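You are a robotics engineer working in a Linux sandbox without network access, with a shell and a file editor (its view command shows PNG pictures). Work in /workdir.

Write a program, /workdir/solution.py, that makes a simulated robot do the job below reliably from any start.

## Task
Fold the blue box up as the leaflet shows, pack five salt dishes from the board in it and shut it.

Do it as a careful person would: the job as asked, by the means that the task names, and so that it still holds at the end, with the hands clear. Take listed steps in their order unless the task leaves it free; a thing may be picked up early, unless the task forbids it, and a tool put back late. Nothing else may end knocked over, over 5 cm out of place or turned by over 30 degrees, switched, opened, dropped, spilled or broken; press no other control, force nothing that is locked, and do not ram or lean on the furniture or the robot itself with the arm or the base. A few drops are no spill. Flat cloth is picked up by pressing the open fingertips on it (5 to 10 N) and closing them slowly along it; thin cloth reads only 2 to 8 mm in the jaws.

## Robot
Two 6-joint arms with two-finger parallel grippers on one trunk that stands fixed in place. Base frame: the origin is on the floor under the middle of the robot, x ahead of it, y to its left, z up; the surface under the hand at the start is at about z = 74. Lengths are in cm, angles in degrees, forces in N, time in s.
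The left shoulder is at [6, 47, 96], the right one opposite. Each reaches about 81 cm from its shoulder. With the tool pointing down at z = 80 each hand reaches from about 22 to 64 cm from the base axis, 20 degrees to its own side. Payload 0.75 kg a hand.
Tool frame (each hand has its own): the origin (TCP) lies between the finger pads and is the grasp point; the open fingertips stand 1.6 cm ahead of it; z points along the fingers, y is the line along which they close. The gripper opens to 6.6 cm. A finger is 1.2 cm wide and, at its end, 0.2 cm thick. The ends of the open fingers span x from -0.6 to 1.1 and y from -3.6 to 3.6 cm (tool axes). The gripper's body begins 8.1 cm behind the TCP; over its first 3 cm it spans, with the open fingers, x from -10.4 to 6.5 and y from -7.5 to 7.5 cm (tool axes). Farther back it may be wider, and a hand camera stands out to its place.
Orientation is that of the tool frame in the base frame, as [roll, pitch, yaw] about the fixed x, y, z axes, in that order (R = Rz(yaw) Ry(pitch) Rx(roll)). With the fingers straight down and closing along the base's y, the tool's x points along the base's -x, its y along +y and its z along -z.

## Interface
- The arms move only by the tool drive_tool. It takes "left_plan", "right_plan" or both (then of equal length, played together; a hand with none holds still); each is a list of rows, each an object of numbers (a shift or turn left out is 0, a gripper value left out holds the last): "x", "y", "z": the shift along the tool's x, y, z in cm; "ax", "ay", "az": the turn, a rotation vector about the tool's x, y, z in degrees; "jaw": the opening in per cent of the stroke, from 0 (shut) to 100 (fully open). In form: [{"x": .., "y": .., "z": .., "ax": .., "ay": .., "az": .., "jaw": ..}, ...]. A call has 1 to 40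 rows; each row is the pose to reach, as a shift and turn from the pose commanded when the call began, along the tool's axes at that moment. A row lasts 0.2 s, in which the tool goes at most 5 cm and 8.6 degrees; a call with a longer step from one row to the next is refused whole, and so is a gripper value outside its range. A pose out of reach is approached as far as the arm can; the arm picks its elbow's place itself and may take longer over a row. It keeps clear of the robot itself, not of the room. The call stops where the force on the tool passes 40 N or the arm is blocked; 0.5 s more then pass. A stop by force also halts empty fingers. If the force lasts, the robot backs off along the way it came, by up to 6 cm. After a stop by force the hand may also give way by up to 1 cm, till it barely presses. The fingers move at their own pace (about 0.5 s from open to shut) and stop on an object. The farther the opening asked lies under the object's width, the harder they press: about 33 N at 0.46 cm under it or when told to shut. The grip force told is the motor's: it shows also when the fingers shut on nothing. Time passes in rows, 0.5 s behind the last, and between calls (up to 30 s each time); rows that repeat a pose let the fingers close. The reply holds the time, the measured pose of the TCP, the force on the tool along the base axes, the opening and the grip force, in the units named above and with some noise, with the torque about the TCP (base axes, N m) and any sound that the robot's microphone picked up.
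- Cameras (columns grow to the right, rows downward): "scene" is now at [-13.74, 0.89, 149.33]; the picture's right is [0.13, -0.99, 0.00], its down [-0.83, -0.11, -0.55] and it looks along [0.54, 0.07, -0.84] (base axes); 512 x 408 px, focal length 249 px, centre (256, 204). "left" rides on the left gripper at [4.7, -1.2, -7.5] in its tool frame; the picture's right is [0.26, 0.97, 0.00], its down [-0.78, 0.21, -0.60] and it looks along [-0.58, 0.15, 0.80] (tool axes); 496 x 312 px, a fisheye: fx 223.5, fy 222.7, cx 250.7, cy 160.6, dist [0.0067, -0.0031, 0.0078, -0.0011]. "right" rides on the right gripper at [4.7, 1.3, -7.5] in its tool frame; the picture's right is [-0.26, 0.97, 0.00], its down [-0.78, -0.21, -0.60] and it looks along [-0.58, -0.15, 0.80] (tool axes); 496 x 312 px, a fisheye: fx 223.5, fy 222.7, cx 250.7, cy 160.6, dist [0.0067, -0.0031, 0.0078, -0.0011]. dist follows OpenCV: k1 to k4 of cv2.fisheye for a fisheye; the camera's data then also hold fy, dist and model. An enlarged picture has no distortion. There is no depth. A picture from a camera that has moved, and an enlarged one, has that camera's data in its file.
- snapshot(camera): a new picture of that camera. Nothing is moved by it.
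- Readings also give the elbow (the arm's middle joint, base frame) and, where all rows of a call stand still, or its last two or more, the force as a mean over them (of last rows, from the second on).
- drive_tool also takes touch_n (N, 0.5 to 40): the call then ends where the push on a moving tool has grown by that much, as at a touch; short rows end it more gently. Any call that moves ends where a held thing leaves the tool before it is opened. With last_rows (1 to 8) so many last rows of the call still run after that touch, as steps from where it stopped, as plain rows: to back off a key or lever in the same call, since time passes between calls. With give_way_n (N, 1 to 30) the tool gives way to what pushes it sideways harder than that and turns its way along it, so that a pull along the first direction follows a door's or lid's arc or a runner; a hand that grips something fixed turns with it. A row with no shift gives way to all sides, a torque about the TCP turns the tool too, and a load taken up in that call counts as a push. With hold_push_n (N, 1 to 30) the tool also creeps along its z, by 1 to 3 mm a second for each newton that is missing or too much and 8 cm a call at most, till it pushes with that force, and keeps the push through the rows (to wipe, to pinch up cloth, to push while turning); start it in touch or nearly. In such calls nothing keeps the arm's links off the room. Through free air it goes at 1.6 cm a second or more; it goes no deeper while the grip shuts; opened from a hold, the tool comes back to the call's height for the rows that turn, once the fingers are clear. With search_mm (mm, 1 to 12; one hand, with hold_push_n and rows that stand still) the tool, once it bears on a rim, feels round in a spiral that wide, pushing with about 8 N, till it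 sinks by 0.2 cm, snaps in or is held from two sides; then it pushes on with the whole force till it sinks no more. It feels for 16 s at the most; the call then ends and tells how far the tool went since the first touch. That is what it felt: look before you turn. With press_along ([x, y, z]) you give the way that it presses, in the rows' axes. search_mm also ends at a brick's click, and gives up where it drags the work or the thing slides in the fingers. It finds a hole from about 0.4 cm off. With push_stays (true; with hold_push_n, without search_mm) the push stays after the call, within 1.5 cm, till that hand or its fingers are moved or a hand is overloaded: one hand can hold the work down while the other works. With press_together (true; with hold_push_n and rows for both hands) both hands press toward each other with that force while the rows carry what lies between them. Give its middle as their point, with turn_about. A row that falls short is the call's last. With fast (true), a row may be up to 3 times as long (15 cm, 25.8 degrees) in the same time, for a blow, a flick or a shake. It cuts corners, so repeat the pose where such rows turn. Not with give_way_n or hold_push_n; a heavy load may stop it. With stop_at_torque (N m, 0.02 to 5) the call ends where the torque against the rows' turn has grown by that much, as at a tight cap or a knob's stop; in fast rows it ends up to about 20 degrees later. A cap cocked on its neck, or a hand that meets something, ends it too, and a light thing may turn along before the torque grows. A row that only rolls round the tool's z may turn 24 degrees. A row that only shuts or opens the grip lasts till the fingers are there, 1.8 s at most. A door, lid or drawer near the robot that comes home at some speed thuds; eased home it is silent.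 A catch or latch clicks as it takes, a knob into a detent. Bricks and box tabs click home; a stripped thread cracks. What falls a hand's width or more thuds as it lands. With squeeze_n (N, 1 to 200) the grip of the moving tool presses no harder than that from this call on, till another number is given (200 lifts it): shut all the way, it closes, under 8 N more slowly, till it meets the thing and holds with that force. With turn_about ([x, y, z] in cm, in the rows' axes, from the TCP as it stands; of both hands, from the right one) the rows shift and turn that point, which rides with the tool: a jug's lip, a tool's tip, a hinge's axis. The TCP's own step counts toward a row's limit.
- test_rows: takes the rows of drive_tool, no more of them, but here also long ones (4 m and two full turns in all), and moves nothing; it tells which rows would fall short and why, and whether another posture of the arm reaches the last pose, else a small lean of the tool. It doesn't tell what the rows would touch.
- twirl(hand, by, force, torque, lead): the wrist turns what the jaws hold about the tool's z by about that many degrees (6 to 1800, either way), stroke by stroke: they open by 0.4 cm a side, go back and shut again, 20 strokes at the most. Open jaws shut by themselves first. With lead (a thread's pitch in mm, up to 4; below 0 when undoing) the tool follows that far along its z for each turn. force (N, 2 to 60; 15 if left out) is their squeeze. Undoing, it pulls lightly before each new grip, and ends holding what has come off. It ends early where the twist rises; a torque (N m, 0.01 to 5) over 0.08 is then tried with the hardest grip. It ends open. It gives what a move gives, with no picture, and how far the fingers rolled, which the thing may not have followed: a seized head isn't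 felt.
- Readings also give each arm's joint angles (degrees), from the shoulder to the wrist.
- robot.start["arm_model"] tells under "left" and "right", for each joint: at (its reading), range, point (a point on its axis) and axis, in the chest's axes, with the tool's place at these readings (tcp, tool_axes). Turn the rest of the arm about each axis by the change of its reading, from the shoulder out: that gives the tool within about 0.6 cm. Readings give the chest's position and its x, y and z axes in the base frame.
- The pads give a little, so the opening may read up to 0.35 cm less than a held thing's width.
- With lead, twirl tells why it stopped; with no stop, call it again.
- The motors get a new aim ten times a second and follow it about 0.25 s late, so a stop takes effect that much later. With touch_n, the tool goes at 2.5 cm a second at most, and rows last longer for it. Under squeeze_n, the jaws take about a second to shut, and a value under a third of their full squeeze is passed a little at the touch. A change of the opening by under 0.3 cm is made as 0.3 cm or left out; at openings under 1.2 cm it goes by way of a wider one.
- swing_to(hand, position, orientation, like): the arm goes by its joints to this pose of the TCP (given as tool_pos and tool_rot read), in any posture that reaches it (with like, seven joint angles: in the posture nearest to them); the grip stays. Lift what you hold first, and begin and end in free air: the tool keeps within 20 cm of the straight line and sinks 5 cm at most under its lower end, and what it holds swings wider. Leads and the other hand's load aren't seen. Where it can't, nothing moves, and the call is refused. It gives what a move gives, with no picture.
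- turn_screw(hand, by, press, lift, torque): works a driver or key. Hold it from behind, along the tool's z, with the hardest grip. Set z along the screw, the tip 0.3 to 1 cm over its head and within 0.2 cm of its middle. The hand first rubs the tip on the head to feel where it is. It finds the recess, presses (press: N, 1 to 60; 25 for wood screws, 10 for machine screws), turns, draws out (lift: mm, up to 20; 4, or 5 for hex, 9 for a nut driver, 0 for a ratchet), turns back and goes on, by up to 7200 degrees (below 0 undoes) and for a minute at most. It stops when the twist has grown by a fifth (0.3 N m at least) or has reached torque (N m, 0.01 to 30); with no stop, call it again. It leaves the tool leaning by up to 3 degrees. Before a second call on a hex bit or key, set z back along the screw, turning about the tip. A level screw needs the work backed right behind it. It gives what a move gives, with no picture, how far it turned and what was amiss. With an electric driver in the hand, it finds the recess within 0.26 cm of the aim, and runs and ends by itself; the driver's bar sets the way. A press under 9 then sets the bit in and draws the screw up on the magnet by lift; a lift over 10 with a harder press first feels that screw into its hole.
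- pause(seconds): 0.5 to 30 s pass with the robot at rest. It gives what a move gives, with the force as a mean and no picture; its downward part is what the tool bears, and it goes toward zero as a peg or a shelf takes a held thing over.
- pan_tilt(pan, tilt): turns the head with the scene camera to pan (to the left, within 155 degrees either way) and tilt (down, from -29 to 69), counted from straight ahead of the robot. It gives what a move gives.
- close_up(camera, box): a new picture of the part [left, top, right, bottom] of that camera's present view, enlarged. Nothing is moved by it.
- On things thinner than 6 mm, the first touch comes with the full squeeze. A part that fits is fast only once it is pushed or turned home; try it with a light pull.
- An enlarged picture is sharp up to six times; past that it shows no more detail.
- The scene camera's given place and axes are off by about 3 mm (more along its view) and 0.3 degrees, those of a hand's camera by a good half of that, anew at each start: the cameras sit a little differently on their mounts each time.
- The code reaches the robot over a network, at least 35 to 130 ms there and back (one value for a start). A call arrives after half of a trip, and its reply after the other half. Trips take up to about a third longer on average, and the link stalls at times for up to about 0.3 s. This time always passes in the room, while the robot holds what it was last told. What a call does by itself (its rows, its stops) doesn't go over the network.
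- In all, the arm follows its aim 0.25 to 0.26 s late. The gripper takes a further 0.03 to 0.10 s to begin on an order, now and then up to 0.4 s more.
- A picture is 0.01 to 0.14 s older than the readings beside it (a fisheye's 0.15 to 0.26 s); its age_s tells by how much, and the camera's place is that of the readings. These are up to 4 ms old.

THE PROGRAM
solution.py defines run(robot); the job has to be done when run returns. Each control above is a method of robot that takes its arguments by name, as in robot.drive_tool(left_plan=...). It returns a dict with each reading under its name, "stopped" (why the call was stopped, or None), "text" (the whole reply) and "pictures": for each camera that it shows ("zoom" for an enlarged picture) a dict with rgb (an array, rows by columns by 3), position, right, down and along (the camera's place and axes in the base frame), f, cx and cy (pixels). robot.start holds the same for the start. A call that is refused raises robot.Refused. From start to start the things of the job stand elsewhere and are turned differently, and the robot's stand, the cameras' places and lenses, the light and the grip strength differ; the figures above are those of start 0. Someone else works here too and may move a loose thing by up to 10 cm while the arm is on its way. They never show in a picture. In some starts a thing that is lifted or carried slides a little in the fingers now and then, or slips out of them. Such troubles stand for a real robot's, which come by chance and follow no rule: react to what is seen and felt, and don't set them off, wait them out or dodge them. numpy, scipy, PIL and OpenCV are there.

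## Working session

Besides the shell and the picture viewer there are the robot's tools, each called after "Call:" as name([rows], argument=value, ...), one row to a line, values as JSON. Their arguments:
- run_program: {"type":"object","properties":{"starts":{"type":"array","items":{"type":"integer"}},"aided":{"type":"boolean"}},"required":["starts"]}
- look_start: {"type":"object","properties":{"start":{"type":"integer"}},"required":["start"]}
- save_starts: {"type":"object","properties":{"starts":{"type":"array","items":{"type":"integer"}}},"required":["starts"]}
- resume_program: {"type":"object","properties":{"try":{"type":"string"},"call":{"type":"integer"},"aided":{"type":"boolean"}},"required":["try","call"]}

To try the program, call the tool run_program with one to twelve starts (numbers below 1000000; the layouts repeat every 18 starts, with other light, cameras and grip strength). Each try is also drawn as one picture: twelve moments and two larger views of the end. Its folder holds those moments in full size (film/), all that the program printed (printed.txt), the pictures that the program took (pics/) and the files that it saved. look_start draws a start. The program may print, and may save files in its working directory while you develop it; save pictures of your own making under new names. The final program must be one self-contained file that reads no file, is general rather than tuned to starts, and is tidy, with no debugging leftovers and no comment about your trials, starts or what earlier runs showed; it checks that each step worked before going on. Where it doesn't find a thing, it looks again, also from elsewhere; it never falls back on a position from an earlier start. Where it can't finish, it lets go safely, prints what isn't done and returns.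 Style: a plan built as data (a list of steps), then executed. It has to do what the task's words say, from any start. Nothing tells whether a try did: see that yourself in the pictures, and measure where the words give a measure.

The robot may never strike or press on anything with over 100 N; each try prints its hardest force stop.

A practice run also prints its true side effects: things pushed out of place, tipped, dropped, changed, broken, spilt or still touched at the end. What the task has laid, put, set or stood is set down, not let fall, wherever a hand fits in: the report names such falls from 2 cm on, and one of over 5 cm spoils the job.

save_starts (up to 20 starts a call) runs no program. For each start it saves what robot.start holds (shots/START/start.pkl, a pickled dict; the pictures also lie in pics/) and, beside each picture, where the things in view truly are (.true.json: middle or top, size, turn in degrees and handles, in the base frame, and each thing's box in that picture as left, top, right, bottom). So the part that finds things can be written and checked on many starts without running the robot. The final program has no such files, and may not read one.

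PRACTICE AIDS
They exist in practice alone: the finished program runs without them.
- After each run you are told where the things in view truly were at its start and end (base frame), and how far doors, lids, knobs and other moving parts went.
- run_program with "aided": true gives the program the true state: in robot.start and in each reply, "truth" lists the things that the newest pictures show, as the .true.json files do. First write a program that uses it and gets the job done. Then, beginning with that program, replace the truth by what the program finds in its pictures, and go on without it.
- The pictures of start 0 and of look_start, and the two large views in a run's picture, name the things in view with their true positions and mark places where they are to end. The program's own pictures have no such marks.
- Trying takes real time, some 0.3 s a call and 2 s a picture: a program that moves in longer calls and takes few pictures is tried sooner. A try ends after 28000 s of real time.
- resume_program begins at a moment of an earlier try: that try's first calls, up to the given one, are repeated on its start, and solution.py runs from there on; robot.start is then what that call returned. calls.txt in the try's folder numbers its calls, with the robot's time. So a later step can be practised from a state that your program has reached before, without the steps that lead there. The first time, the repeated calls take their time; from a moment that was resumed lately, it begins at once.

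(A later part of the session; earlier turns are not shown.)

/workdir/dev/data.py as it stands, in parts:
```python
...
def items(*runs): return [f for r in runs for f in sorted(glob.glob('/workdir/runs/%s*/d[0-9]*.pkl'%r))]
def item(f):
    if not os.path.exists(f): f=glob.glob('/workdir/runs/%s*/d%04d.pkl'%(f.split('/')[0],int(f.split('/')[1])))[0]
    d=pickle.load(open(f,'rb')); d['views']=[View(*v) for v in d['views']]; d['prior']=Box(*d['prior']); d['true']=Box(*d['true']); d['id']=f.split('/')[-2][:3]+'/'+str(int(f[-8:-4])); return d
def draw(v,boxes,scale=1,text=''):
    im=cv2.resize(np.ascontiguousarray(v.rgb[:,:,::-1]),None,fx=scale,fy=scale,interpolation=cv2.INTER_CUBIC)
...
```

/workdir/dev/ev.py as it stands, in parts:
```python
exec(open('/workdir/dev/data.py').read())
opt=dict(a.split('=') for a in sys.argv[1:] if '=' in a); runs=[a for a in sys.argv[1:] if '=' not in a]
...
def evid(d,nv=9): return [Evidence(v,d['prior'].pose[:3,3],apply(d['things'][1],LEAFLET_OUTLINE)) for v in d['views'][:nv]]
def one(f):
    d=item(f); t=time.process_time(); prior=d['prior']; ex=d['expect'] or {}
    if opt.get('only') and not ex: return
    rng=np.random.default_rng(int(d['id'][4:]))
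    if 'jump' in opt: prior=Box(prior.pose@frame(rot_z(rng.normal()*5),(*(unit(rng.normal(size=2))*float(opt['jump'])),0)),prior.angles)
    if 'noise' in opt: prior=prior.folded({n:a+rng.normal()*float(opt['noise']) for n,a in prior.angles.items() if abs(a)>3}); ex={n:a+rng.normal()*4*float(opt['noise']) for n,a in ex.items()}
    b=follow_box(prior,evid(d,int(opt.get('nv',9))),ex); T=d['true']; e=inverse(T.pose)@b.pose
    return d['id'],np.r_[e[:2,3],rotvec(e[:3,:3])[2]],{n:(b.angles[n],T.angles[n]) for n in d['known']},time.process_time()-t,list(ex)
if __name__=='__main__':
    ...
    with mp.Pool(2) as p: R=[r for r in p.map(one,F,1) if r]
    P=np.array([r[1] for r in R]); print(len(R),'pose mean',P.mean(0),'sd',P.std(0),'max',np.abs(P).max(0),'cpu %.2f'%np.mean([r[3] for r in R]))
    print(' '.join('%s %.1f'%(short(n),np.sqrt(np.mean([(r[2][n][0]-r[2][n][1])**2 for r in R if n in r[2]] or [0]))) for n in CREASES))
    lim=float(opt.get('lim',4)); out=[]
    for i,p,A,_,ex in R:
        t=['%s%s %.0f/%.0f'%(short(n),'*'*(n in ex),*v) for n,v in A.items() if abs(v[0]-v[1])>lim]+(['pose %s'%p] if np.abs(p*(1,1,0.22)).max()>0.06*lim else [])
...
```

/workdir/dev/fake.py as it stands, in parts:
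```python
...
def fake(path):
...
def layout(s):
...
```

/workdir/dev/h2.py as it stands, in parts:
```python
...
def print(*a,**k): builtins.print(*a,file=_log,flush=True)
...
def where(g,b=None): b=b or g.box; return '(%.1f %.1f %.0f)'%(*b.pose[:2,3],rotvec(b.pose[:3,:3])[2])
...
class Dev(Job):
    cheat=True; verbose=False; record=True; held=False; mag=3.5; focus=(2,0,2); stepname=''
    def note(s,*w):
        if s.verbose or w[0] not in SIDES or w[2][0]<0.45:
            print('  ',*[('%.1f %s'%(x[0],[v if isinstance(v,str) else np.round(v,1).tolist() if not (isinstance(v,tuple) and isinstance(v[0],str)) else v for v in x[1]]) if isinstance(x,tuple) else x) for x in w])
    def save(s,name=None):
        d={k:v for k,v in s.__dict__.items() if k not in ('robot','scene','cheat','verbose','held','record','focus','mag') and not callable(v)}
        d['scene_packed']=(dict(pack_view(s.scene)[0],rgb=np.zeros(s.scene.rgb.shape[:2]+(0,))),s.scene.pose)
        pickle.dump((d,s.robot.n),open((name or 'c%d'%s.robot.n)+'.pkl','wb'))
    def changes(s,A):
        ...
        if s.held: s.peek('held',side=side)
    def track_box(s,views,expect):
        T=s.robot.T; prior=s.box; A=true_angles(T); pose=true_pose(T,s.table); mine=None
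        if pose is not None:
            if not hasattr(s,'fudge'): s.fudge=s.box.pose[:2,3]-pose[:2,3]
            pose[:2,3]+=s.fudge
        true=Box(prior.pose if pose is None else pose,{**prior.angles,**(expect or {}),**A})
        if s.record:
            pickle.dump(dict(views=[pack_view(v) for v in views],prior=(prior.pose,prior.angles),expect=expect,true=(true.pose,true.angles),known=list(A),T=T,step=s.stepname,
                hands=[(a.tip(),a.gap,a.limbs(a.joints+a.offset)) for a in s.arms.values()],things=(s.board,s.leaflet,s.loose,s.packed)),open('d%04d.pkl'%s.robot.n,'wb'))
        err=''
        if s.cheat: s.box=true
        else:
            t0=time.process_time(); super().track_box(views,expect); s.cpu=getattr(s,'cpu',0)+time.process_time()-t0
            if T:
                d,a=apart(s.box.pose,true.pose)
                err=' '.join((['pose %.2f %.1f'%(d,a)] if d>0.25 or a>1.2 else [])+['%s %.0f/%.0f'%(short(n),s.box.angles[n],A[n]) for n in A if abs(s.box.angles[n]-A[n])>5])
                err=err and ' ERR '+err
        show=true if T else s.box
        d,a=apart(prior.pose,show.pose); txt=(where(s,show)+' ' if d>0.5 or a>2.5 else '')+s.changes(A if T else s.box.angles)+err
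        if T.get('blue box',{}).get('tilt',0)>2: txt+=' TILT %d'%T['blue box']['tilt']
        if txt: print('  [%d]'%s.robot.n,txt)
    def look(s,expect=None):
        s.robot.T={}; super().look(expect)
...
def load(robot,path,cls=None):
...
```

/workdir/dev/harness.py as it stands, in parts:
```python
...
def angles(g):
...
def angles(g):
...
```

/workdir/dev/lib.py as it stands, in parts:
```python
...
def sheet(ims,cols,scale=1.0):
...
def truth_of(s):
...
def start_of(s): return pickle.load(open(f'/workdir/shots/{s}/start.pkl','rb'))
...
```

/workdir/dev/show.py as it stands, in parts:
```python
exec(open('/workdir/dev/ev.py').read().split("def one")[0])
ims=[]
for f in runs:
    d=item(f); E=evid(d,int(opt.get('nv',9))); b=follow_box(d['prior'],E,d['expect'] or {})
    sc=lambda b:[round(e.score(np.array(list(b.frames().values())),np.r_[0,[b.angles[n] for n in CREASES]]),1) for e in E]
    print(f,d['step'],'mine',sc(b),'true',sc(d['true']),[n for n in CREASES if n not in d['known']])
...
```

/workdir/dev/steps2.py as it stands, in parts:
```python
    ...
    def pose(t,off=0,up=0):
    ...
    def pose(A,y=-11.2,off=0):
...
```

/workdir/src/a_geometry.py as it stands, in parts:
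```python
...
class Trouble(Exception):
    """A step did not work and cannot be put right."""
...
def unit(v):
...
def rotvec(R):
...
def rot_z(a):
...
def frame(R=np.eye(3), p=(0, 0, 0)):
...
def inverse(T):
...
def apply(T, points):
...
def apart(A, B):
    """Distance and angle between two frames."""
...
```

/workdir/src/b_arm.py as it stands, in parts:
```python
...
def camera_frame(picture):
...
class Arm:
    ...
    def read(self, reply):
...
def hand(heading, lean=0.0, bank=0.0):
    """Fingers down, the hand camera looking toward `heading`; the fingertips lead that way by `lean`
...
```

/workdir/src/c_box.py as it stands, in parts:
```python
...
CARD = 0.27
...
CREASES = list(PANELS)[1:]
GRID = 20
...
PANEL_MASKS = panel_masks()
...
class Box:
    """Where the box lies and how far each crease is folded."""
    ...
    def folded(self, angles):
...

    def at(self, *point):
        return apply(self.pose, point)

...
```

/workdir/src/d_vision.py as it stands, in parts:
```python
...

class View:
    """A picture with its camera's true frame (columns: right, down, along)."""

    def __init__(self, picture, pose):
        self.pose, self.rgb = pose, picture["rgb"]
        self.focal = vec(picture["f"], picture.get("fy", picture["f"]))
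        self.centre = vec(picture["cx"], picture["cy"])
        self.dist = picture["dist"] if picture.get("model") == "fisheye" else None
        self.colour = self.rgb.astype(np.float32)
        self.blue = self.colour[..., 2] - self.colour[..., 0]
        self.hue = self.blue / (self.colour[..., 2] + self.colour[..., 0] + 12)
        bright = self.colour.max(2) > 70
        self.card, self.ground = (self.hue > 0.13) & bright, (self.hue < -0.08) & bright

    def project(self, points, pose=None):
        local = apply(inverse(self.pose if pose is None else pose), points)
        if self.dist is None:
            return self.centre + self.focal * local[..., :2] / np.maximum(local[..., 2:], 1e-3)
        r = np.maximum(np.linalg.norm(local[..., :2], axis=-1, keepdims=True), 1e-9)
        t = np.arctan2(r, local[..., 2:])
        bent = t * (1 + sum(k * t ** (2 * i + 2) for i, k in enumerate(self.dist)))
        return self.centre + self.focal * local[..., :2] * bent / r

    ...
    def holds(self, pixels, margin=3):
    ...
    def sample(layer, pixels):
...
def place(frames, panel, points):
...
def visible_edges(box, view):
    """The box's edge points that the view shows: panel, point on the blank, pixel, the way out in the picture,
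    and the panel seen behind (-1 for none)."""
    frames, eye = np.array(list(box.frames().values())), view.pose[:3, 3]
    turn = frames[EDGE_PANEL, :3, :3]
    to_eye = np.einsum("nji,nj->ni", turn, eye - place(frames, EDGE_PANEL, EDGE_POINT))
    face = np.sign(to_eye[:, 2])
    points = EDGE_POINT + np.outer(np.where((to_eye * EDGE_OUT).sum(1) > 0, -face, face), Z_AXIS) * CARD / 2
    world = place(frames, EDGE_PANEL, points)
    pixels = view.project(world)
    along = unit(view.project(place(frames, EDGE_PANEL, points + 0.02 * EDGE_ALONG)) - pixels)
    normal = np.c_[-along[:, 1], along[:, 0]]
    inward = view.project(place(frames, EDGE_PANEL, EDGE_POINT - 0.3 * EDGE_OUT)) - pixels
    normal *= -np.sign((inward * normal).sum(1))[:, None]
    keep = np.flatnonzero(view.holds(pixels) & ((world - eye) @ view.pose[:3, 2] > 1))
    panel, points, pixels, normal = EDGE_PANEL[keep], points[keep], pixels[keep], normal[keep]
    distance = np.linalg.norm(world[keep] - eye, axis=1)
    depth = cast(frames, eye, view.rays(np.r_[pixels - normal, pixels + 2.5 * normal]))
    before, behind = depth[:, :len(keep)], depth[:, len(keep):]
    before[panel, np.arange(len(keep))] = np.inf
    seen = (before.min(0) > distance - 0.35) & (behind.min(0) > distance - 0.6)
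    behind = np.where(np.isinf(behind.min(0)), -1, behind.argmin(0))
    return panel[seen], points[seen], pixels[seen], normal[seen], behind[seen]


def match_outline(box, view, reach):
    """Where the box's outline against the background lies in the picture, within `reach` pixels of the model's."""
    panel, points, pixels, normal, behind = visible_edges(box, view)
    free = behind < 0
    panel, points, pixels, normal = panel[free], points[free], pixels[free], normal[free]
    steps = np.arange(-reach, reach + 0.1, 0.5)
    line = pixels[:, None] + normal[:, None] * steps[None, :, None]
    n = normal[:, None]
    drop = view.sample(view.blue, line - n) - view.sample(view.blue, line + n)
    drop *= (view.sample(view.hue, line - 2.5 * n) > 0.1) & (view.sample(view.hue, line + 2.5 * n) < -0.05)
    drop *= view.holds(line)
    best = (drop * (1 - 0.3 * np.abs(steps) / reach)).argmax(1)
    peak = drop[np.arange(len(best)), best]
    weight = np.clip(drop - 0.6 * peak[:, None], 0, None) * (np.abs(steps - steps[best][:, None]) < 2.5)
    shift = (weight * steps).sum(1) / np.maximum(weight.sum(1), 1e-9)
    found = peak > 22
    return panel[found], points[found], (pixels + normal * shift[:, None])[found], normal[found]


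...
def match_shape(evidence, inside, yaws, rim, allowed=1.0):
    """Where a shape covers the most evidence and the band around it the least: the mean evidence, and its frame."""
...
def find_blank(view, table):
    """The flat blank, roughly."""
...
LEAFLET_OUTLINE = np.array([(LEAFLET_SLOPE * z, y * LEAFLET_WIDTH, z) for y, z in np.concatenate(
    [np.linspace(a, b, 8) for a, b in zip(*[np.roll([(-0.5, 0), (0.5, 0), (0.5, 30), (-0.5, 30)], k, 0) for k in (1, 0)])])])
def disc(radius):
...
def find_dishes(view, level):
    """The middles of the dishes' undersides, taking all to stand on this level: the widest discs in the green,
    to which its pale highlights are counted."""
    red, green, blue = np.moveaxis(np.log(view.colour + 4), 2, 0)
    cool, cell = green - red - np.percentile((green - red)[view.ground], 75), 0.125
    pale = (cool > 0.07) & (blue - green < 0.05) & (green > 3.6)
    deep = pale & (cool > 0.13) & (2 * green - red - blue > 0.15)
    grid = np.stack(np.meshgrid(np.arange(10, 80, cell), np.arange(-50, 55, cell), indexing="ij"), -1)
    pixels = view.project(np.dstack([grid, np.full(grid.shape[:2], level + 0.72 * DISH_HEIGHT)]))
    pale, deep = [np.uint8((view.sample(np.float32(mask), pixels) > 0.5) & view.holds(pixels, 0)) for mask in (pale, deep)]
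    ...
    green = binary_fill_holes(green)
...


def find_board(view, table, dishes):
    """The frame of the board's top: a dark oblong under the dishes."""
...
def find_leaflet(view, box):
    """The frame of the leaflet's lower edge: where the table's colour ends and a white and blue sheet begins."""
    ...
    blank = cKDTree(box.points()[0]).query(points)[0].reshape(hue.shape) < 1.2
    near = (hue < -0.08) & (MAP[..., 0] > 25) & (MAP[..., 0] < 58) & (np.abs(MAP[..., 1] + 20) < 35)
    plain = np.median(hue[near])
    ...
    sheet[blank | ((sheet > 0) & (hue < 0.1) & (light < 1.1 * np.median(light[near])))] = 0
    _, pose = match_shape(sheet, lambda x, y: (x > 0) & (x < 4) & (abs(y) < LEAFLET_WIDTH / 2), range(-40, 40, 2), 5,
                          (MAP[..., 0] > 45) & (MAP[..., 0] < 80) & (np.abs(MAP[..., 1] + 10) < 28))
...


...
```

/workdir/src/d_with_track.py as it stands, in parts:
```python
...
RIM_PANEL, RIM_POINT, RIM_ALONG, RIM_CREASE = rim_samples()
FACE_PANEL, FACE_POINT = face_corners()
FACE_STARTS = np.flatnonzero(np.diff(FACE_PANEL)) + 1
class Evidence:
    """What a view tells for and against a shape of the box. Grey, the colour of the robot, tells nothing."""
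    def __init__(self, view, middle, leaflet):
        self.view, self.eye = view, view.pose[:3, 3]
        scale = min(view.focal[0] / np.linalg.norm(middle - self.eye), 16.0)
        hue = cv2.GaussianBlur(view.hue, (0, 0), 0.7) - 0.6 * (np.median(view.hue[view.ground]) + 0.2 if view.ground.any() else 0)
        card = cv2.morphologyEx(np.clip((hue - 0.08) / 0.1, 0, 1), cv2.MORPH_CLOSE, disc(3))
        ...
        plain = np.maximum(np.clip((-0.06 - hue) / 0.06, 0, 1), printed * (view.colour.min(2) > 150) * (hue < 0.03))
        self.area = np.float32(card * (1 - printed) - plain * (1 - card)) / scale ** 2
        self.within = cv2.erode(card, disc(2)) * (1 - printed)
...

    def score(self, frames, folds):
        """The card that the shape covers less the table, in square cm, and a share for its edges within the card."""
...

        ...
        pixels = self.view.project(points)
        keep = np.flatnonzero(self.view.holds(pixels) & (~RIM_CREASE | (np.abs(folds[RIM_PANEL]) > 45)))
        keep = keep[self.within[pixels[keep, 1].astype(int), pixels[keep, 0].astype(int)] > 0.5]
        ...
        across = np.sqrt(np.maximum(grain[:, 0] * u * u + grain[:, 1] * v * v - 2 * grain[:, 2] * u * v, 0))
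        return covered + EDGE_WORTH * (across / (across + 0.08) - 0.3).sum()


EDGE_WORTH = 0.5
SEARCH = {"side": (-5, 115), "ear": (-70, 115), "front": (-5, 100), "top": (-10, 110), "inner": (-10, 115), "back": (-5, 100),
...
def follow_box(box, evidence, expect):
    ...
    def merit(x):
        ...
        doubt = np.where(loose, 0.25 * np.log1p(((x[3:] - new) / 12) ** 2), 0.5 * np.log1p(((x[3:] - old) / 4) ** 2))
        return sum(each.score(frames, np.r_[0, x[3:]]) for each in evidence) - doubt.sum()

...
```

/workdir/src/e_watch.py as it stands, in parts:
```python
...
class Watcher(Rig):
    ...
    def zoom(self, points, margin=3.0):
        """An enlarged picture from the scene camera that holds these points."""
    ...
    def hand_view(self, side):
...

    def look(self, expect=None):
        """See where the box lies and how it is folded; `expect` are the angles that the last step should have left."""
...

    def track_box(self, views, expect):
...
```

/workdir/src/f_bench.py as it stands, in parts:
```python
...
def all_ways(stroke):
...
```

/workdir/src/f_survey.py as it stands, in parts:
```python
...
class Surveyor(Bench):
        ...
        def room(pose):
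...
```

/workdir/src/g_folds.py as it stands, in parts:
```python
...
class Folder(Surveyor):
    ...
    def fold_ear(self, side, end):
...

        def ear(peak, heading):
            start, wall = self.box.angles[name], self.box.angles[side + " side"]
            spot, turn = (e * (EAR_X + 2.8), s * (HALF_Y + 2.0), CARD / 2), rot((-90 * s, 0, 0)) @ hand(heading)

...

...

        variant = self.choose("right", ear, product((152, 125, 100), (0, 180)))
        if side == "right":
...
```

```bash
cd /workdir; python3 - <<'EOF'
p='/workdir/src/d_vision.py'; s=open(p).read()
s=s.replace('''class View:
    """A picture with its camera's true frame (columns: right, down, along)."""
''','''TABLE_TINT = vec(1.0, 0.896, 0.698)     # red, green and blue of the table where grey is neutral


def blueness(colour):
    return (colour[..., 2] - colour[..., 0]) / (colour[..., 2] + colour[..., 0] + 12)


class View:
    """A picture, its colour cast taken out, with its camera's true frame (columns: right, down, along)."""
''')
a=s.index("        self.colour = self.rgb.astype"); b=s.index("    def project(")
s=s[:a]+'''        table = self.table_colour()
        self.colour = np.float32(self.rgb * TABLE_TINT * 190 / table)
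        self.blue, self.hue = self.colour[..., 2] - self.colour[..., 0], blueness(self.colour)
        bright = self.colour.max(2) > 70
        self.card, self.ground = (self.hue > 0.15) & bright, (self.hue < -0.09) & bright

    def table_colour(self):
        pixels = self.project(np.array(list(product(np.arange(26, 66), np.arange(-50, 40), [74]))))
        colours = self.rgb[tuple(pixels[self.holds(pixels)].astype(int).T[::-1])].astype(float)
        hue, light = blueness(colours), colours.max(1)
        warm = (hue > -0.33) & (hue < -0.1) & (light > 110) & (light < 252)
        if warm.sum() < 15:
            return vec(190, 162, 124)
        return np.median(colours[warm & (hue <= np.percentile(hue[warm], 70))], 0)

'''+s[b:]
s=s.replace("(view.sample(view.hue, line - 2.5 * n) > 0.1) & (view.sample(view.hue, line + 2.5 * n) < -0.05)","(view.sample(view.hue, line - 2.5 * n) > 0.13) & (view.sample(view.hue, line + 2.5 * n) < -0.04)")
s=s.replace('''    cool, cell = green - red - np.percentile((green - red)[view.ground], 75), 0.125
    pale = (cool > 0.07) & (blue - green < 0.05) & (green > 3.6)
    deep = pale & (cool > 0.13) & (2 * green - red - blue > 0.15)
''','''    pale, cell = (green - red > -0.02) & (blue - green < 0.07) & (green > 3.6), 0.125
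    deep = pale & (green - red > 0.06) & (2 * green - red - blue > 0.17)
''')
a=s.index("    near = (hue < -0.08)"); b=s.index("    _, pose = match_shape(sheet")
s=s[:a]+'''    sheet = np.clip((hue + 0.11) / 0.04, -1, 1)
    sheet[blank | ((sheet > 0) & (hue < 0.13) & (light < 150))] = 0
'''+s[b:]
open(p,'w').write(s)
p='/workdir/src/d_with_track.py'; s=open(p).read()
a=s.index("        hue = cv2.GaussianBlur(view.hue"); b=s.index("        self.area =")
s=s[:a]+'''        hue, light = [cv2.GaussianBlur(layer, (0, 0), 0.7) for layer in (view.hue, view.colour.max(2))]
        card = cv2.morphologyEx(np.clip((hue - 0.11) / 0.1, 0, 1), cv2.MORPH_CLOSE, disc(3))
        printed = cv2.fillPoly(np.zeros(hue.shape, np.float32), [np.int32(view.project(leaflet))], 1)
        plain = np.maximum(np.clip((-0.07 - hue) / 0.05, 0, 1) * np.clip((light - 65) / 30, 0, 1), printed * (light > 170))
'''+s[b:]
open(p,'w').write(s)
p='/workdir/dev/data.py'; s=open(p).read()
s=s.replace("; return d\n","""
    if d['id'][:3]=='086': d['things']=(None,pickle.load(open('/workdir/dev/layouts.pkl','rb'))[8][1])
    d['npiv']=sum('blue box'+n in d['T'] for n in ('',' left side',' right side',' front wall',' back wall'))
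    return d
""",1)
open(p,'w').write(s)
p='/workdir/dev/ev.py'; s=open(p).read()
s=s.replace("np.r_[e[:2,3],rotvec(e[:3,:3])[2]],","np.r_[e[:2,3],rotvec(e[:3,:3])[2]]*(d['npiv']>2),")
open(p,'w').write(s)
EOF
cat > dev/finders.py <<'EOF'
exec(open('/workdir/dev/lib.py').read())
LAY=pickle.load(open('/workdir/dev/layouts.pkl','rb'))
def blank(s): b=truth_of(s)['blue box']; return Box(frame(rot_z(b['yaw']+90),(*b['centre'][:2],74.0)))
def off(A,B): e=inverse(A)@B; return '%.1f %.1f %.0f'%(*e[:2,3],(rotvec(e[:3,:3])[2]+90)%180-90)
for s in range(18):
    p=start_of(s)['pictures']['scene']; v=View(p,camera_frame(p)); D=np.array(find_dishes(v,75.2)); T=np.array(truth_of(s)['dishes'])[:,:2]; e=D[:,:2]-T[cdist(D[:,:2],T).argmin(1)]
    b=find_blank(v,74)
    print(s,'leaf',off(LAY[s][1],find_leaflet(v,blank(s))),'| dishes',len(D),np.linalg.norm(e-np.median(e,0),axis=1).max().round(1),'| board',off(LAY[s][0],find_board(v,74,D)),'| blank',b and off(blank(s).pose,b.pose))
EOF
export OMP_NUM_THREADS=1 OPENBLAS_NUM_THREADS=1; python3 dev/finders.py; python3 dev/ev.py 086;  python3 dev/ev.py 086 nv=1
```

```text
0 leaf 0.1 -0.5 0 | dishes 5 0.1 | board 0.0 0.0 0 | blank 0.6 0.6 0
1 leaf 0.0 0.0 0 | dishes 5 0.1 | board 0.0 0.0 0 | blank 1.0 -0.1 1
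2 leaf 0.0 0.0 0 | dishes 5 0.1 | board 0.0 0.0 0 | blank 0.3 -0.3 0
3 leaf 0.1 0.5 2 | dishes 5 0.1 | board 0.0 0.0 0 | blank 1.3 0.1 -1
4 leaf -0.4 -1.0 0 | dishes 5 0.1 | board 0.0 0.0 0 | blank -0.2 0.0 1
5 leaf 0.4 0.6 0 | dishes 5 0.2 | board 0.0 0.0 0 | blank 1.3 0.3 -1
6 leaf 0.0 0.0 0 | dishes 5 0.1 | board 0.0 0.0 0 | blank 1.6 -0.5 2
7 leaf 0.1 -1.0 0 | dishes 5 0.1 | board 0.0 0.0 0 | blank -0.4 -0.3 1
8 leaf -0.5 0.1 0 | dishes 5 0.2 | board 0.0 0.0 0 | blank -0.4 0.3 0
9 leaf 0.5 -0.1 2 | dishes 5 0.7 | board 0.0 -0.5 0 | blank 0.2 -0.6 -1
10 leaf -0.4 -0.6 0 | dishes 5 0.3 | board 0.0 0.0 0 | blank -0.1 -0.0 0
11 leaf -0.1 -0.5 0 | dishes 5 0.1 | board 0.0 0.0 0 | blank -0.6 -0.8 0
12 leaf 0.5 -0.5 0 | dishes 5 0.2 | board 0.0 0.0 0 | blank 1.2 0.2 -1
13 leaf 0.1 -0.5 0 | dishes 5 0.3 | board 0.0 0.0 0 | blank 0.3 0.3 0
14 leaf 0.0 0.0 0 | dishes 4 0.1 | board 0.0 0.0 0 | blank -0.6 0.0 -1
15 leaf 0.0 0.0 -2 | dishes 5 0.1 | board 0.0 0.0 0 | blank -0.7 0.5 1
16 leaf 0.9 0.7 0 | dishes 5 0.1 | board 0.0 0.0 0 | blank 0.1 0.2 -1
17 leaf 1.0 0.4 1 | dishes 5 0.3 | board 0.0 0.0 0 | blank 1.2 0.3 -1
76 pose mean [-0.05 -0.    0.21] sd [0.08 0.05 0.18] max [0.27 0.14 0.62] cpu 0.68
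front 1.4 top 2.0 inner 1.5 back 1.2 lid 1.6 tuck 2.4 ls 1.5 lfe 1.4 lbe 1.5 lw 0.9 rs 1.3 rfe 1.7 rbe 1.7 rw 1.1
8 086/170 lfe* -46/-42; 086/374 front* 45/50; 086/420 lbe 78/82 top* 76/81; 086/474 lid* 40/33 back* 40/46; 086/499 inner 92/98; 086/510 top 75/83 front 94/89 tuck 4/-1 rbe 83/90 pose [-0.27  0.03  0.24]; 086/536 rfe 97/90 tuck -9/-1; 086/562 top 76/84
76 pose mean [-0.07 -0.    0.19] sd [0.09 0.04 0.19] max [0.33 0.15 0.72] cpu 0.31
front 2.2 top 1.2 inner 2.1 back 1.7 lid 2.2 tuck 2.0 ls 1.5 lfe 1.0 lbe 1.0 lw 0.9 rs 1.2 rfe 1.5 rbe 1.0 rw 0.8
7 086/420 top* 76/81 lfe 85/90 inner* 88/98 front* 77/89; 086/474 lid* 45/33 back* 35/46; 086/510 top 79/83; 086/516 front 95/89 back 45/49 pose [-0.33 -0.07  0.45]; 086/536 tuck -5/-1; 086/543 front 95/89; 086/562 inner 86/95 lid* 25/30
```

```bash
cd /workdir; python3 - <<'EOF'
p='/workdir/src/d_with_track.py'; s=open(p).read()
s=s.replace("self.view.holds(pixels) & (~RIM_CREASE | (np.abs(folds[RIM_PANEL]) > 45)))","self.view.holds(pixels))")
s=s.replace("(across / (across + 0.08) - 0.3).sum()","(across / (across + 0.08) - np.where(RIM_CREASE[keep], CREASE_BASE, 0.3)).sum()")
s=s.replace("EDGE_WORTH = 0.5","EDGE_WORTH, CREASE_BASE = 0.5, 0.15").replace("def score(self, frames, folds)","def score(self, frames)").replace("each.score(frames, np.r_[0, x[3:]])","each.score(frames)")
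open(p,'w').write(s)
p='/workdir/dev/show.py'; s=open(p).read()
s=s.replace(",np.r_[0,[b.angles[n] for n in CREASES]]),1)","),1).item()")
open(p,'w').write(s)
p='/workdir/dev/ev.py'; s=open(p).read()
s=s.replace("    b=follow_box","""    if 'fail' in opt:
        st=[x for x in PLAN if x.name==d['step']][0]
        if ex or all(abs(prior.angles[n]-a)<8 for n,a in st.expect.items()): return
        ex=st.expect
    b=follow_box""")
open(p,'w').write(s)
EOF
export OMP_NUM_THREADS=1 OPENBLAS_NUM_THREADS=1; python3 dev/ev.py 086 lim=5;  python3 dev/ev.py 086 nv=1 lim=5; python3 dev/ev.py 086 jump=10 lim=8; python3 dev/ev.py 086 noise=3 lim=7; python3 dev/ev.py 086 fail=1 lim=7
```

```text
76 pose mean [-0.03  0.    0.2 ] sd [0.1  0.05 0.18] max [0.28 0.17 0.61] cpu 0.80
front 1.3 top 2.0 inner 1.6 back 1.1 lid 1.4 tuck 2.2 ls 1.6 lfe 1.4 lbe 1.4 lw 1.0 rs 1.5 rfe 2.1 rbe 2.2 rw 0.9
8 086/257 rbe 96/90; 086/420 top* 76/81; 086/474 lid* 40/33 back* 40/46; 086/499 inner 92/98; 086/510 top 75/83 rbe 83/90; 086/536 rfe 97/90 tuck -9/-1; 086/562 top 76/84; 086/711 rfe 98/90
76 pose mean [-0.06 -0.    0.21] sd [0.1  0.04 0.21] max [0.33 0.15 0.72] cpu 0.36
front 2.1 top 1.2 inner 1.8 back 0.9 lid 1.0 tuck 2.0 ls 1.6 lfe 1.0 lbe 0.9 lw 1.0 rs 1.2 rfe 1.4 rbe 1.4 rw 1.0
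3 086/420 top* 76/81 inner* 88/98 front* 77/89; 086/516 front 95/89 pose [-0.33 -0.01  0.21]; 086/543 front 95/89
76 pose mean [-0.18 -0.01  0.29] sd [1.21 0.12 0.81] max [10.62  0.82  6.53] cpu 0.95
front 1.3 top 1.5 inner 2.2 back 0.9 lid 1.1 tuck 2.2 ls 4.9 lfe 5.5 lbe 6.1 lw 1.0 rs 3.3 rfe 1.2 rbe 2.1 rw 1.1
3 086/170 ls* 63/95 lfe* -4/-42 lbe* -1/-42 rs 75/54 pose [-0.01 -0.82  2.8 ]; 086/300 pose [-10.62  -0.4    6.53]; 086/510 inner 87/96
76 pose mean [-0.05 -0.    0.2 ] sd [0.16 0.06 0.26] max [0.92 0.32 0.97] cpu 0.91
front 2.4 top 3.3 inner 3.7 back 1.8 lid 3.0 tuck 3.7 ls 1.8 lfe 3.2 lbe 2.3 lw 1.5 rs 2.1 rfe 4.0 rbe 3.5 rw 2.2
15 086/374 lbe 72/82 lfe 99/86 front* 61/50 rfe 102/88 pose [-0.92  0.02  0.25]; 086/420 top* 69/81 inner* 106/98; 086/474 lid* 47/33 rw 9/1 back* 37/46 top 94/80; 086/499 inner 89/98; 086/510 inner 88/96 front 99/89 rbe 77/90 pose [-0.49  0.18 -0.96]; 086/525 inner 86/96; 086/536 rfe 100/90; 086/552 inner 83/95; 086/562 tuck* 74/65 top 76/84; 086/568 lfe 82/90; 086/587 lfe 82/90; 086/595 rfe 99/90; 086/602 rfe 97/90; 086/680 rfe 97/90; 086/711 rfe 98/90
40 pose mean [-0.07 -0.01  0.22] sd [0.1  0.05 0.21] max [0.28 0.18 0.62] cpu 1.48
front 1.4 top 2.5 inner 2.9 back 0.6 lid 1.0 tuck 1.9 ls 1.7 lfe 1.4 lbe 1.4 lw 1.1 rs 1.7 rfe 3.8 rbe 2.1 rw 0.8
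4 086/485 rfe 99/90; 086/525 rfe 99/90; 086/543 rfe 100/90 top 76/84; 086/552 rfe 99/90 inner 87/95
```

```bash
cd /workdir; python3 - <<'EOF'
p='/workdir/src/d_with_track.py'; s=open(p).read()
a=s.index("    def score(self, frames):")
s=s[:a]+'''    def covered(self, frames, eyes):
        """The card that the panels cover less the table that they cover, in square cm."""
        corners = place(frames, FACE_PANEL, FACE_POINT + np.outer(eyes[FACE_PANEL, 2] > 0, CARD * Z_AXIS))
        mask = np.zeros(self.area.shape, np.uint8)
        for outline in np.split(np.int32(16 * np.clip(self.view.project(corners), -3e3, 3e3) - 8), FACE_STARTS):
            cv2.fillPoly(mask, [outline], 1, shift=4)
        return cv2.mean(self.area, mask)[0] * cv2.countNonZero(mask)

    def edges(self, frames, eyes):
        """How well the panels' unhidden edges agree with the lines within the card."""
        points = place(frames, RIM_PANEL, RIM_POINT)
        pixels = self.view.project(points)
        keep = np.flatnonzero(self.view.holds(pixels))
        keep = keep[self.within[pixels[keep, 1].astype(int), pixels[keep, 0].astype(int)] > 0.5]
        sights = (points[keep] - self.eye) @ frames[:, :3, :3]
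        share = (CARD / 2 - eyes[:, 2:]) / np.where(sights[..., 2] == 0, 1e-9, sights[..., 2])
        cell = np.clip((eyes[:, None, :2] + share[..., None] * sights[..., :2] + (17, 19)) * GRID, 0,
                       np.array(PANEL_MASKS.shape[1:]) - 1).astype(int)
        before = (share > 0) & ((1 - share) * np.linalg.norm(sights[0], axis=1) > 0.4)
        keep = keep[~(before & PANEL_MASKS[np.arange(len(frames))[:, None], cell[..., 0], cell[..., 1]]).any(0)]
        if not len(keep):
            return 0.0
        ahead = place(frames, RIM_PANEL[keep], RIM_POINT[keep] + 0.1 * RIM_ALONG[keep])
        u, v = unit(self.view.project(ahead) - pixels[keep]).T
        grain = cv2.remap(self.grain, np.float32(pixels[keep] - 0.5)[None], None, cv2.INTER_LINEAR)[0]
        across = np.sqrt(np.maximum(grain[:, 0] * u * u + grain[:, 1] * v * v - 2 * grain[:, 2] * u * v, 0))
        return (across / (across + 0.08) - np.where(RIM_CREASE[keep], 0.15, 0.3)).sum()

    def score(self, frames, edges=0.5):
        eyes = np.einsum("kji,kj->ki", frames[:, :3, :3], self.eye - frames[:, :3, 3])
        return self.weight * (self.covered(frames, eyes) + edges * self.edges(frames, eyes))

    def misfit(self, box):
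        """The area in which the picture and the box's outline disagree."""
        return np.maximum(self.area, 0).sum() - self.score(box.stack(), 0) / self.weight


CREASE_RANGES = {"side": (-5, 115), "ear": (-70, 115), "front": (-5, 100), "top": (-10, 110), "inner": (-10, 115),
                 "back": (-5, 100), "lid": (-10, 105), "wing": (-20, 115), "tuck": (-25, 115)}
CHAINS = (("front", "top"), ("top", "inner"), ("back", "lid"), ("lid", "tuck"))


def follow_box(box, evidence, expect, far=False):
    """The place and shape of the box that fit the evidence best. Creases keep their angles, or take the expected
    ones, unless the pictures speak against it. A state is the shift in x and y, the turn, and the angles."""
    old, new = [vec(0, 0, 0, *[each.angles[name] for name in CREASES]) for each in (box, box.folded(expect))]
    loose = np.array([bool(expect)] * 3 + [name in expect for name in CREASES])
    low, high = np.array([(-15, 15), (-15, 15), (-60, 60)] + [CREASE_RANGES[name.split()[-1]] for name in CREASES]).T
    ways = np.diag([1, 1, 4] + [10] * len(CREASES))
    placing, folding, worked = ways[:3], ways[3:], ways[3:][loose[3:]]
    pairs = [folding[CREASES.index(a)] - share * folding[CREASES.index(b)] for a, b in CHAINS for share in (1, 2)]

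    def shape(x):
        return Box(box.pose @ frame(rot_z(x[2]), (*x[:2], 0)), zip(CREASES, x[3:]))

    def rated(x):
        frames, change = shape(x).stack(), (x - new) / ways.diagonal()
        doubt = np.where(loose, 0.25 * np.log1p((change / 1.2) ** 2), 0.8 * np.log1p((change / 0.3) ** 2))
        return sum(each.score(frames) for each in evidence) - doubt.sum(), tuple(x)

    def attempt(best, moves):
        return max([best] + [rated(x) for x in best[1] + moves if np.all((x >= low) & (x <= high))])

    def scan(best, ways, reach, step):
        for way in ways:
            best = attempt(best, np.outer(np.arange(-reach, reach + step / 2, step), way))
        return best

    def climb(best, ways, sizes):
        for size in sizes:
            was = -np.inf
            while best[0] > was + 0.01:
                was = best[0]
                for way in ways:
                    best = attempt(best, np.outer((-size, size), way))
        return best

    best = max(rated(new), rated(old))
    if far:
        best = attempt(best, np.array(list(product(*[np.arange(-12, 13, 3)] * 2, (-6, -3, 0, 3, 6)))) @ placing)
    placed = climb(best, placing, (2.4, 0.8, 0.3))
    if expect:
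        starts = [best] + [placed] * (placed != best)
        placed = max(climb(scan(start, worked, 15, 0.35), [*placing, *worked], (0.3, 0.15)) for start in starts)
        placed = scan(placed, [*folding, *pairs], 3.6, 0.4)
    best = climb(climb(placed, [*ways, *pairs], (0.15,)), [*placing, *worked], (0.06,))
    return shape(vec(*best[1]))
'''
s=s.replace('''        self.view, self.eye = view, view.pose[:3, 3]
''','''        self.view, self.eye, self.weight = view, view.pose[:3, 3], 1.0 if view.dist is None else 0.4
''')
open(p,'w').write(s)
p='/workdir/src/c_box.py'; s=open(p).read()
s=s.replace('''    def at(self, *point):''','''    def stack(self):
        return np.array(list(self.frames().values()))

    def at(self, *point):''')
open(p,'w').write(s)
p='/workdir/src/d_vision.py'; s=open(p).read()
s=s.replace("np.array(list(box.frames().values()))","box.stack()")
open(p,'w').write(s)
p='/workdir/src/e_watch.py'; s=open(p).read()
s=s[:s.index("    def look(self, expect=None):")]+'''    def track_box(self, views, expect, far):
        """Fit the box to some views; tells whether the first of them agrees with it."""
        evidence = [Evidence(view, self.box.pose[:3, 3], apply(self.leaflet, LEAFLET_OUTLINE)) for view in views]
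        self.box = follow_box(self.box, evidence, expect, far)
        return evidence[0].misfit(self.box) < 45

    def look(self, expect=None):
        """See where the box lies and how it is folded; `expect` are the angles that the last step should have left."""
        far, expect = False, expect or {}
        for _ in range(4):
            before, card = self.box.pose, np.r_[self.box.points()[0], self.box.folded(expect).points()[0]]
            near = [side for side, arm in self.arms.items() if expect and cdist(card, [arm.tip()[:3, 3]]).min() < 14]
            views = [self.zoom(card, 14 if far else 3)] + [self.hand_view(side) for side in near]
            agrees = self.track_box(views, expect, far)
            if agrees and not far and apart(before, self.box.pose)[0] < 2.5:
                return
            far = not agrees and not far
        raise Trouble("the box is not seen as it should be")
'''
open(p,'w').write(s)
p='/workdir/dev/ev.py'; s=open(p).read()
s=s.replace("    b=follow_box(prior,evid(d,int(opt.get('nv',9))),ex);","""    E=evid(d,int(opt.get('nv',9 if ex else 1))); b=follow_box(prior,E,ex); mf=E[0].misfit(b)
    if mf>45: print('far',d['id'],round(mf)); b=follow_box(b,E,ex,True)
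    if apart(b.pose,prior.pose)[0]>2.5: b=follow_box(b,E,ex)
    pass;""").replace(",list(ex)",",list(ex),mf").replace("for i,p,A,_,ex in R","for i,p,A,_,ex,_ in R").replace("'cpu %.2f'%np.mean([r[3] for r in R])","'cpu %.2f'%np.mean([r[3] for r in R]),'misfit',np.percentile([r[5] for r in R],[50,90,100]).round()")
open(p,'w').write(s)
p='/workdir/dev/h2.py'; s=open(p).read()
s=s.replace("def track_box(s,views,expect):","def track_box(s,views,expect,far):").replace("        err=''\n        if s.cheat","        err=''; ok=True\n        if s.cheat").replace("super().track_box(views,expect);","ok=super().track_box(views,expect,far);")
s=s.replace("        if txt: print('  [%d]'%s.robot.n,txt)\n","        if not ok: txt+=' MISFIT'\n        if txt: print('  [%d]'%s.robot.n,txt)\n        return ok\n")
s=s.replace("true=Box(prior.pose if pose is None else pose,{**prior.angles,**(expect or {}),**A})","s.known={**getattr(s,'known',prior.angles),**(expect or {}),**A}; true=Box(prior.pose if pose is None else pose,s.known); npiv=sum('blue box'+n in T for n in ('',' left side',' right side',' front wall',' back wall'))")
s=s.replace("if d>0.25 or a>1.2 else","if npiv>2 and (d>0.3 or a>1.2) else").replace("show=true if T else s.box","show=true if npiv>2 else s.box").replace("-A[n])>5]","-A[n])>6 and (n in expect or abs(s.box.angles[n]-A[n])>10)]").replace("cheat=True","cheat=False")
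open(p,'w').write(s)
EOF
export OMP_NUM_THREADS=1 OPENBLAS_NUM_THREADS=1; python3 dev/ev.py 086 lim=5; python3 dev/ev.py 086 jump=10 lim=8; python3 dev/ev.py 086 noise=3 lim=7; python3 dev/ev.py 086 fail=1 lim=7
```

```text
76 pose mean [-0.06 -0.01  0.22] sd [0.09 0.04 0.19] max [0.27 0.09 0.72] cpu 0.65 misfit [2. 4. 6.]
front 1.4 top 0.9 inner 0.6 back 1.1 lid 1.3 tuck 2.1 ls 1.3 lfe 0.7 lbe 0.9 lw 0.6 rs 0.8 rfe 0.8 rbe 1.0 rw 0.7
6 086/420 top* 76/81; 086/474 lid* 40/33 back* 40/46; 086/510 tuck -8/-1; 086/516 front 95/89; 086/536 tuck -7/-1; 086/543 front 95/89
76 pose mean [-0.17  0.01  0.18] sd [1.12 0.06 0.26] max [9.8  0.29 1.31] cpu 1.51 misfit [ 2.  4. 40.]
front 1.1 top 1.3 inner 0.8 back 0.8 lid 1.0 tuck 2.7 ls 1.5 lfe 0.8 lbe 1.0 lw 0.6 rs 1.1 rfe 1.1 rbe 1.1 rw 0.3
1 086/300 pose [-9.8   0.29 -1.31]
76 pose mean [-0.07 -0.01  0.21] sd [0.16 0.05 0.22] max [1.04 0.21 0.65] cpu 0.71 misfit [ 2.  4. 19.]
front 2.0 top 2.5 inner 2.2 back 1.4 lid 2.2 tuck 2.5 ls 1.9 lfe 2.8 lbe 2.0 lw 1.5 rs 1.8 rfe 2.7 rbe 2.8 rw 2.1
10 086/390 lbe 89/82; 086/420 top* 71/81 lfe 81/90; 086/450 front 81/90; 086/485 inner 107/98; 086/536 top 76/84; 086/552 pose [-1.04  0.06  0.09]; 086/568 lfe 82/90; 086/587 lfe 82/90; 086/595 rfe 97/90; 086/680 rbe 97/90
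40 pose mean [-0.06 -0.    0.24] sd [0.08 0.04 0.18] max [0.26 0.09 0.62] cpu 1.63 misfit [2. 4. 5.]
front 1.5 top 1.5 inner 2.8 back 0.4 lid 0.6 tuck 2.2 ls 1.5 lfe 1.0 lbe 1.4 lw 0.6 rs 1.2 rfe 0.8 rbe 1.4 rw 1.2
2 086/499 inner 90/98; 086/525 inner 88/96
```

```bash
cd /workdir; python3 - <<'EOF'
p='/workdir/src/d_with_track.py'; s=open(p).read()
a=s.index("    best = max(rated(new), rated(old))")
s=s[:a]+'''    best = max(rated(new), rated(old))
    if far:
        best = attempt(best, np.array(list(product(*[np.arange(-12, 13, 3)] * 2, (-6, -3, 0, 3, 6)))) @ placing)
    starts = {best, climb(best, placing, (2.4, 0.8, 0.3))}
    best = max(climb(scan(start, worked, 15, 0.35), [*folding, *placing], (0.3,)) for start in starts)
    if expect or far:
        best = scan(climb(best, [*worked, *placing], (0.15,)), [*folding, *pairs], 10 if far else 3.6, 0.4)
    best = climb(climb(best, [*ways, *pairs], (0.15,)), [*placing, *worked], (0.06,))
    return shape(vec(*best[1]))
'''
s=s.replace('''            was = -np.inf
            while best[0] > was + 0.01:
                was = best[0]
                for way in ways:
                    best = attempt(best, np.outer((-size, size), way))
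''','''            was = -np.inf
            while best[0] > was + 0.05:
                was = best[0]
                for way in ways:
                    best = attempt(best, np.outer((-size, size), way))
''')
open(p,'w').write(s)
p='/workdir/src/e_watch.py'; s=open(p).read()
s=s.replace("tells whether the first of them agrees with it.","tells by how much the first of them disagrees with it.").replace(".misfit(self.box) < 45",".misfit(self.box)")
a=s.index("        far, expect = False")
s=s[:a]+'''        far, expect = False, expect or {}
        for allowed in (14, 14, 25, 40, 40):
            before, card = self.box.pose, np.r_[self.box.points()[0], self.box.folded(expect).points()[0]]
            near = [side for side, arm in self.arms.items() if expect and cdist(card, [arm.tip()[:3, 3]]).min() < 14]
            views = [self.zoom(card, 14 if far else 3)] + [self.hand_view(side) for side in near]
            agrees = self.track_box(views, expect, far) < allowed
            if agrees and not far and apart(before, self.box.pose)[0] < 2.5:
                return
            far = not agrees and not far
        raise Trouble("the box is not seen as it should be")
'''
open(p,'w').write(s)
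p='/workdir/dev/h2.py'; s=open(p).read()
s=s.replace("ok=True","ok=0").replace("if not ok: txt+=' MISFIT'","if ok>10: txt+=' MISFIT %d'%ok")
open(p,'w').write(s)
EOF
sed -i 's/mf>45/mf>14/' dev/ev.py
export OMP_NUM_THREADS=1 OPENBLAS_NUM_THREADS=1; python3 dev/ev.py 086 lim=6; python3 dev/ev.py 086 jump=10 lim=8; python3 dev/ev.py 086 noise=3 lim=9
```

```text
76 pose mean [-0.04 -0.    0.21] sd [0.08 0.04 0.21] max [0.26 0.08 0.96] cpu 0.84 misfit [2. 3. 6.]
front 1.0 top 1.2 inner 1.0 back 0.9 lid 1.4 tuck 2.1 ls 1.4 lfe 0.7 lbe 1.0 lw 0.4 rs 1.0 rfe 1.0 rbe 1.0 rw 0.6
1 086/474 lid* 40/33
far 086/300 41
76 pose mean [-0.03  0.01  0.18] sd [0.12 0.05 0.2 ] max [0.29 0.19 0.68] cpu 3.16 misfit [ 2.  4. 41.]
front 1.7 top 1.0 inner 1.4 back 0.9 lid 1.1 tuck 2.7 ls 1.6 lfe 1.3 lbe 0.9 lw 0.8 rs 1.2 rfe 1.3 rbe 1.2 rw 0.5
0 
76 pose mean [-0.04  0.    0.2 ] sd [0.1  0.05 0.19] max [0.27 0.17 0.69] cpu 0.94 misfit [2. 4. 5.]
front 1.8 top 2.2 inner 1.8 back 1.2 lid 1.9 tuck 2.9 ls 2.1 lfe 2.7 lbe 2.2 lw 1.2 rs 1.8 rfe 3.0 rbe 3.0 rw 2.1
2 086/450 front 79/90; 086/680 rbe 99/90
```

```bash
cd /workdir; python3 - <<'EOF'
p='/workdir/src/g_folds.py'; s=open(p).read()
s=s.replace("def ear(peak, heading):","def ear(peak, lean, heading):").replace("rot((-90 * s, 0, 0)) @ hand(heading)","rot((-90 * s, 0, 0)) @ hand(heading, lean)")
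s=s.replace("product((152, 125, 100), (0, 180))","product((152, 144, 125, 100), (0, 12, -12, 22, -22), (0, 180))")
open(p,'w').write(s)
EOF
cat > dev/t1.py <<'EOF'
exec(open('/workdir/dev/fake.py').read())
def state(k):
    A={}
    for st in PLAN[:k]: A.update(st.expect)
    return A
g=layout(8); g.things=np.array([[200.,0,0]])
class Stop(Exception): pass
def first(g,k):
    real=g.choose; out=[]
    def choose(side,make,vs,other=None,**kw):
        for v in vs:
            s=make(*v); out.append((v,g.room(side,all_ways(s),other,s.touched,-0.5)))
        raise Stop
    g.choose=choose
    try: getattr(g,PLAN[k].action[0])(*PLAN[k].action[1:])
    except Stop: pass
    del g.choose; return out
for k in (5,6,7,8):
  for x,y,yaw in ((35,-17,2),(34,-20,-6),(35.5,-23,-4),(35,-17,10)):
    for start in (-44,70):
        g.box=Box(frame(rot_z(yaw),(x,y,74))).folded(state(k)).folded({list(PLAN[k].expect)[0]:start})
        print(k,(x,y,yaw),start,' '.join('%d/%d/%d:%.1f'%(*v,r) for v,r in [o for o in first(g,k) if o[1]>0.3][:5]))
EOF
python3 dev/t1.py
```

```text
5 (35, -17, 2) -44 152/0/0:1.5 152/12/0:1.5 152/-12/0:1.5 152/22/0:0.7 152/-22/0:1.5
5 (35, -17, 2) 70 152/0/0:1.5 152/0/180:1.5 152/12/0:1.5 152/12/180:1.5 152/-12/0:1.5
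5 (34, -20, -6) -44 152/0/0:1.5 152/12/0:1.5 152/-12/0:1.5 152/-22/0:1.5 144/0/0:1.5
5 (34, -20, -6) 70 152/0/0:1.5 152/0/180:1.5 152/12/0:1.5 152/12/180:1.5 152/-12/0:1.5
5 (35.5, -23, -4) -44 152/0/0:1.5 152/12/0:1.5 152/-12/0:1.5 152/-22/0:1.5 144/0/0:1.5
5 (35.5, -23, -4) 70 152/0/0:1.5 152/0/180:1.5 152/12/0:1.5 152/12/180:1.5 152/-12/0:1.5
5 (35, -17, 10) -44 152/0/0:1.5 152/12/0:1.5 152/-12/0:1.5 152/22/0:1.4 152/-22/0:1.5
5 (35, -17, 10) 70 152/0/0:1.5 152/0/180:1.5 152/12/0:1.5 152/12/180:1.5 152/-12/0:1.5
6 (35, -17, 2) -44 125/0/0:1.5 125/12/0:0.4 125/-12/0:1.5 100/0/0:1.5 100/12/0:0.4
6 (35, -17, 2) 70 152/0/180:1.5 152/12/180:1.5 152/-12/180:1.2 152/-22/180:0.6 144/0/180:1.5
6 (34, -20, -6) -44 125/0/0:0.7 125/-12/0:0.5 100/0/0:0.7 100/-12/0:0.6
6 (34, -20, -6) 70 152/0/180:0.9 152/12/180:0.9 144/0/180:0.9 144/12/180:0.9 125/0/0:0.9
6 (35.5, -23, -4) -44 144/-12/0:0.3 125/0/0:1.1 125/-12/0:1.2 100/0/0:1.1 100/-12/0:1.5
6 (35.5, -23, -4) 70 152/0/180:1.5 152/12/180:0.9 152/-12/180:1.0 152/-22/180:0.5 144/0/180:1.5
6 (35, -17, 10) -44 144/0/0:1.4 144/-12/0:1.5 125/0/0:1.5 125/12/0:0.7 125/-12/0:1.5
6 (35, -17, 10) 70 152/0/180:1.5 152/12/180:1.5 152/-12/180:1.5 152/-22/180:1.4 144/0/0:1.4
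7 (35, -17, 2) -44 100/0/0:1.5 100/12/0:1.5
7 (35, -17, 2) 70 152/0/180:1.5 152/12/180:1.5 152/-12/180:1.4 152/22/180:1.5 144/0/180:1.5
7 (34, -20, -6) -44 152/-22/180:0.6 144/-22/180:0.6 125/-22/180:0.6 100/0/0:1.5 100/12/0:1.5
7 (34, -20, -6) 70 152/0/180:1.5 152/12/180:1.5 152/-12/180:1.5 152/22/180:1.5 152/-22/180:0.6
7 (35.5, -23, -4) -44 125/-12/0:0.4 100/0/0:1.5 100/12/0:1.5 100/-12/0:1.0 100/22/0:1.5
7 (35.5, -23, -4) 70 152/0/180:1.5 152/12/180:1.5 152/-12/180:1.5 152/22/180:1.5 152/-22/180:1.5
7 (35, -17, 10) -44 125/0/0:1.5 125/12/0:1.0 100/0/0:1.5 100/12/0:1.5
7 (35, -17, 10) 70 152/0/180:1.5 152/12/180:1.5 152/-12/180:1.5 152/22/180:1.5 144/0/180:1.5
8 (35, -17, 2) -44 152/0/0:1.1 152/-12/0:0.5 144/0/0:1.1 144/-12/0:0.5 125/0/0:1.1
8 (35, -17, 2) 70 152/0/0:1.5 152/0/180:1.2 152/12/0:1.2 152/12/180:0.4 152/-12/0:0.5
8 (34, -20, -6) -44 152/0/0:1.5 152/12/0:0.3 152/-12/0:1.1 144/0/0:1.5 144/12/0:0.3
8 (34, -20, -6) 70 152/0/0:1.5 152/12/0:1.4 152/-12/0:1.1 152/22/0:0.7 144/0/0:1.5
8 (35.5, -23, -4) -44 152/0/0:1.5 152/12/0:1.1 152/-12/0:1.5 144/0/0:1.5 144/12/0:1.1
8 (35.5, -23, -4) 70 152/0/0:1.5 152/0/180:1.0 152/12/0:1.5 152/-12/0:1.5 152/-12/180:1.5
8 (35, -17, 10) -44 152/0/0:0.7 152/-12/0:0.5 144/0/0:0.7 144/-12/0:0.5 125/0/0:0.7
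8 (35, -17, 10) 70 152/0/0:0.9 152/0/180:0.9 152/12/180:1.0 152/-12/0:0.5 152/22/180:0.5
```

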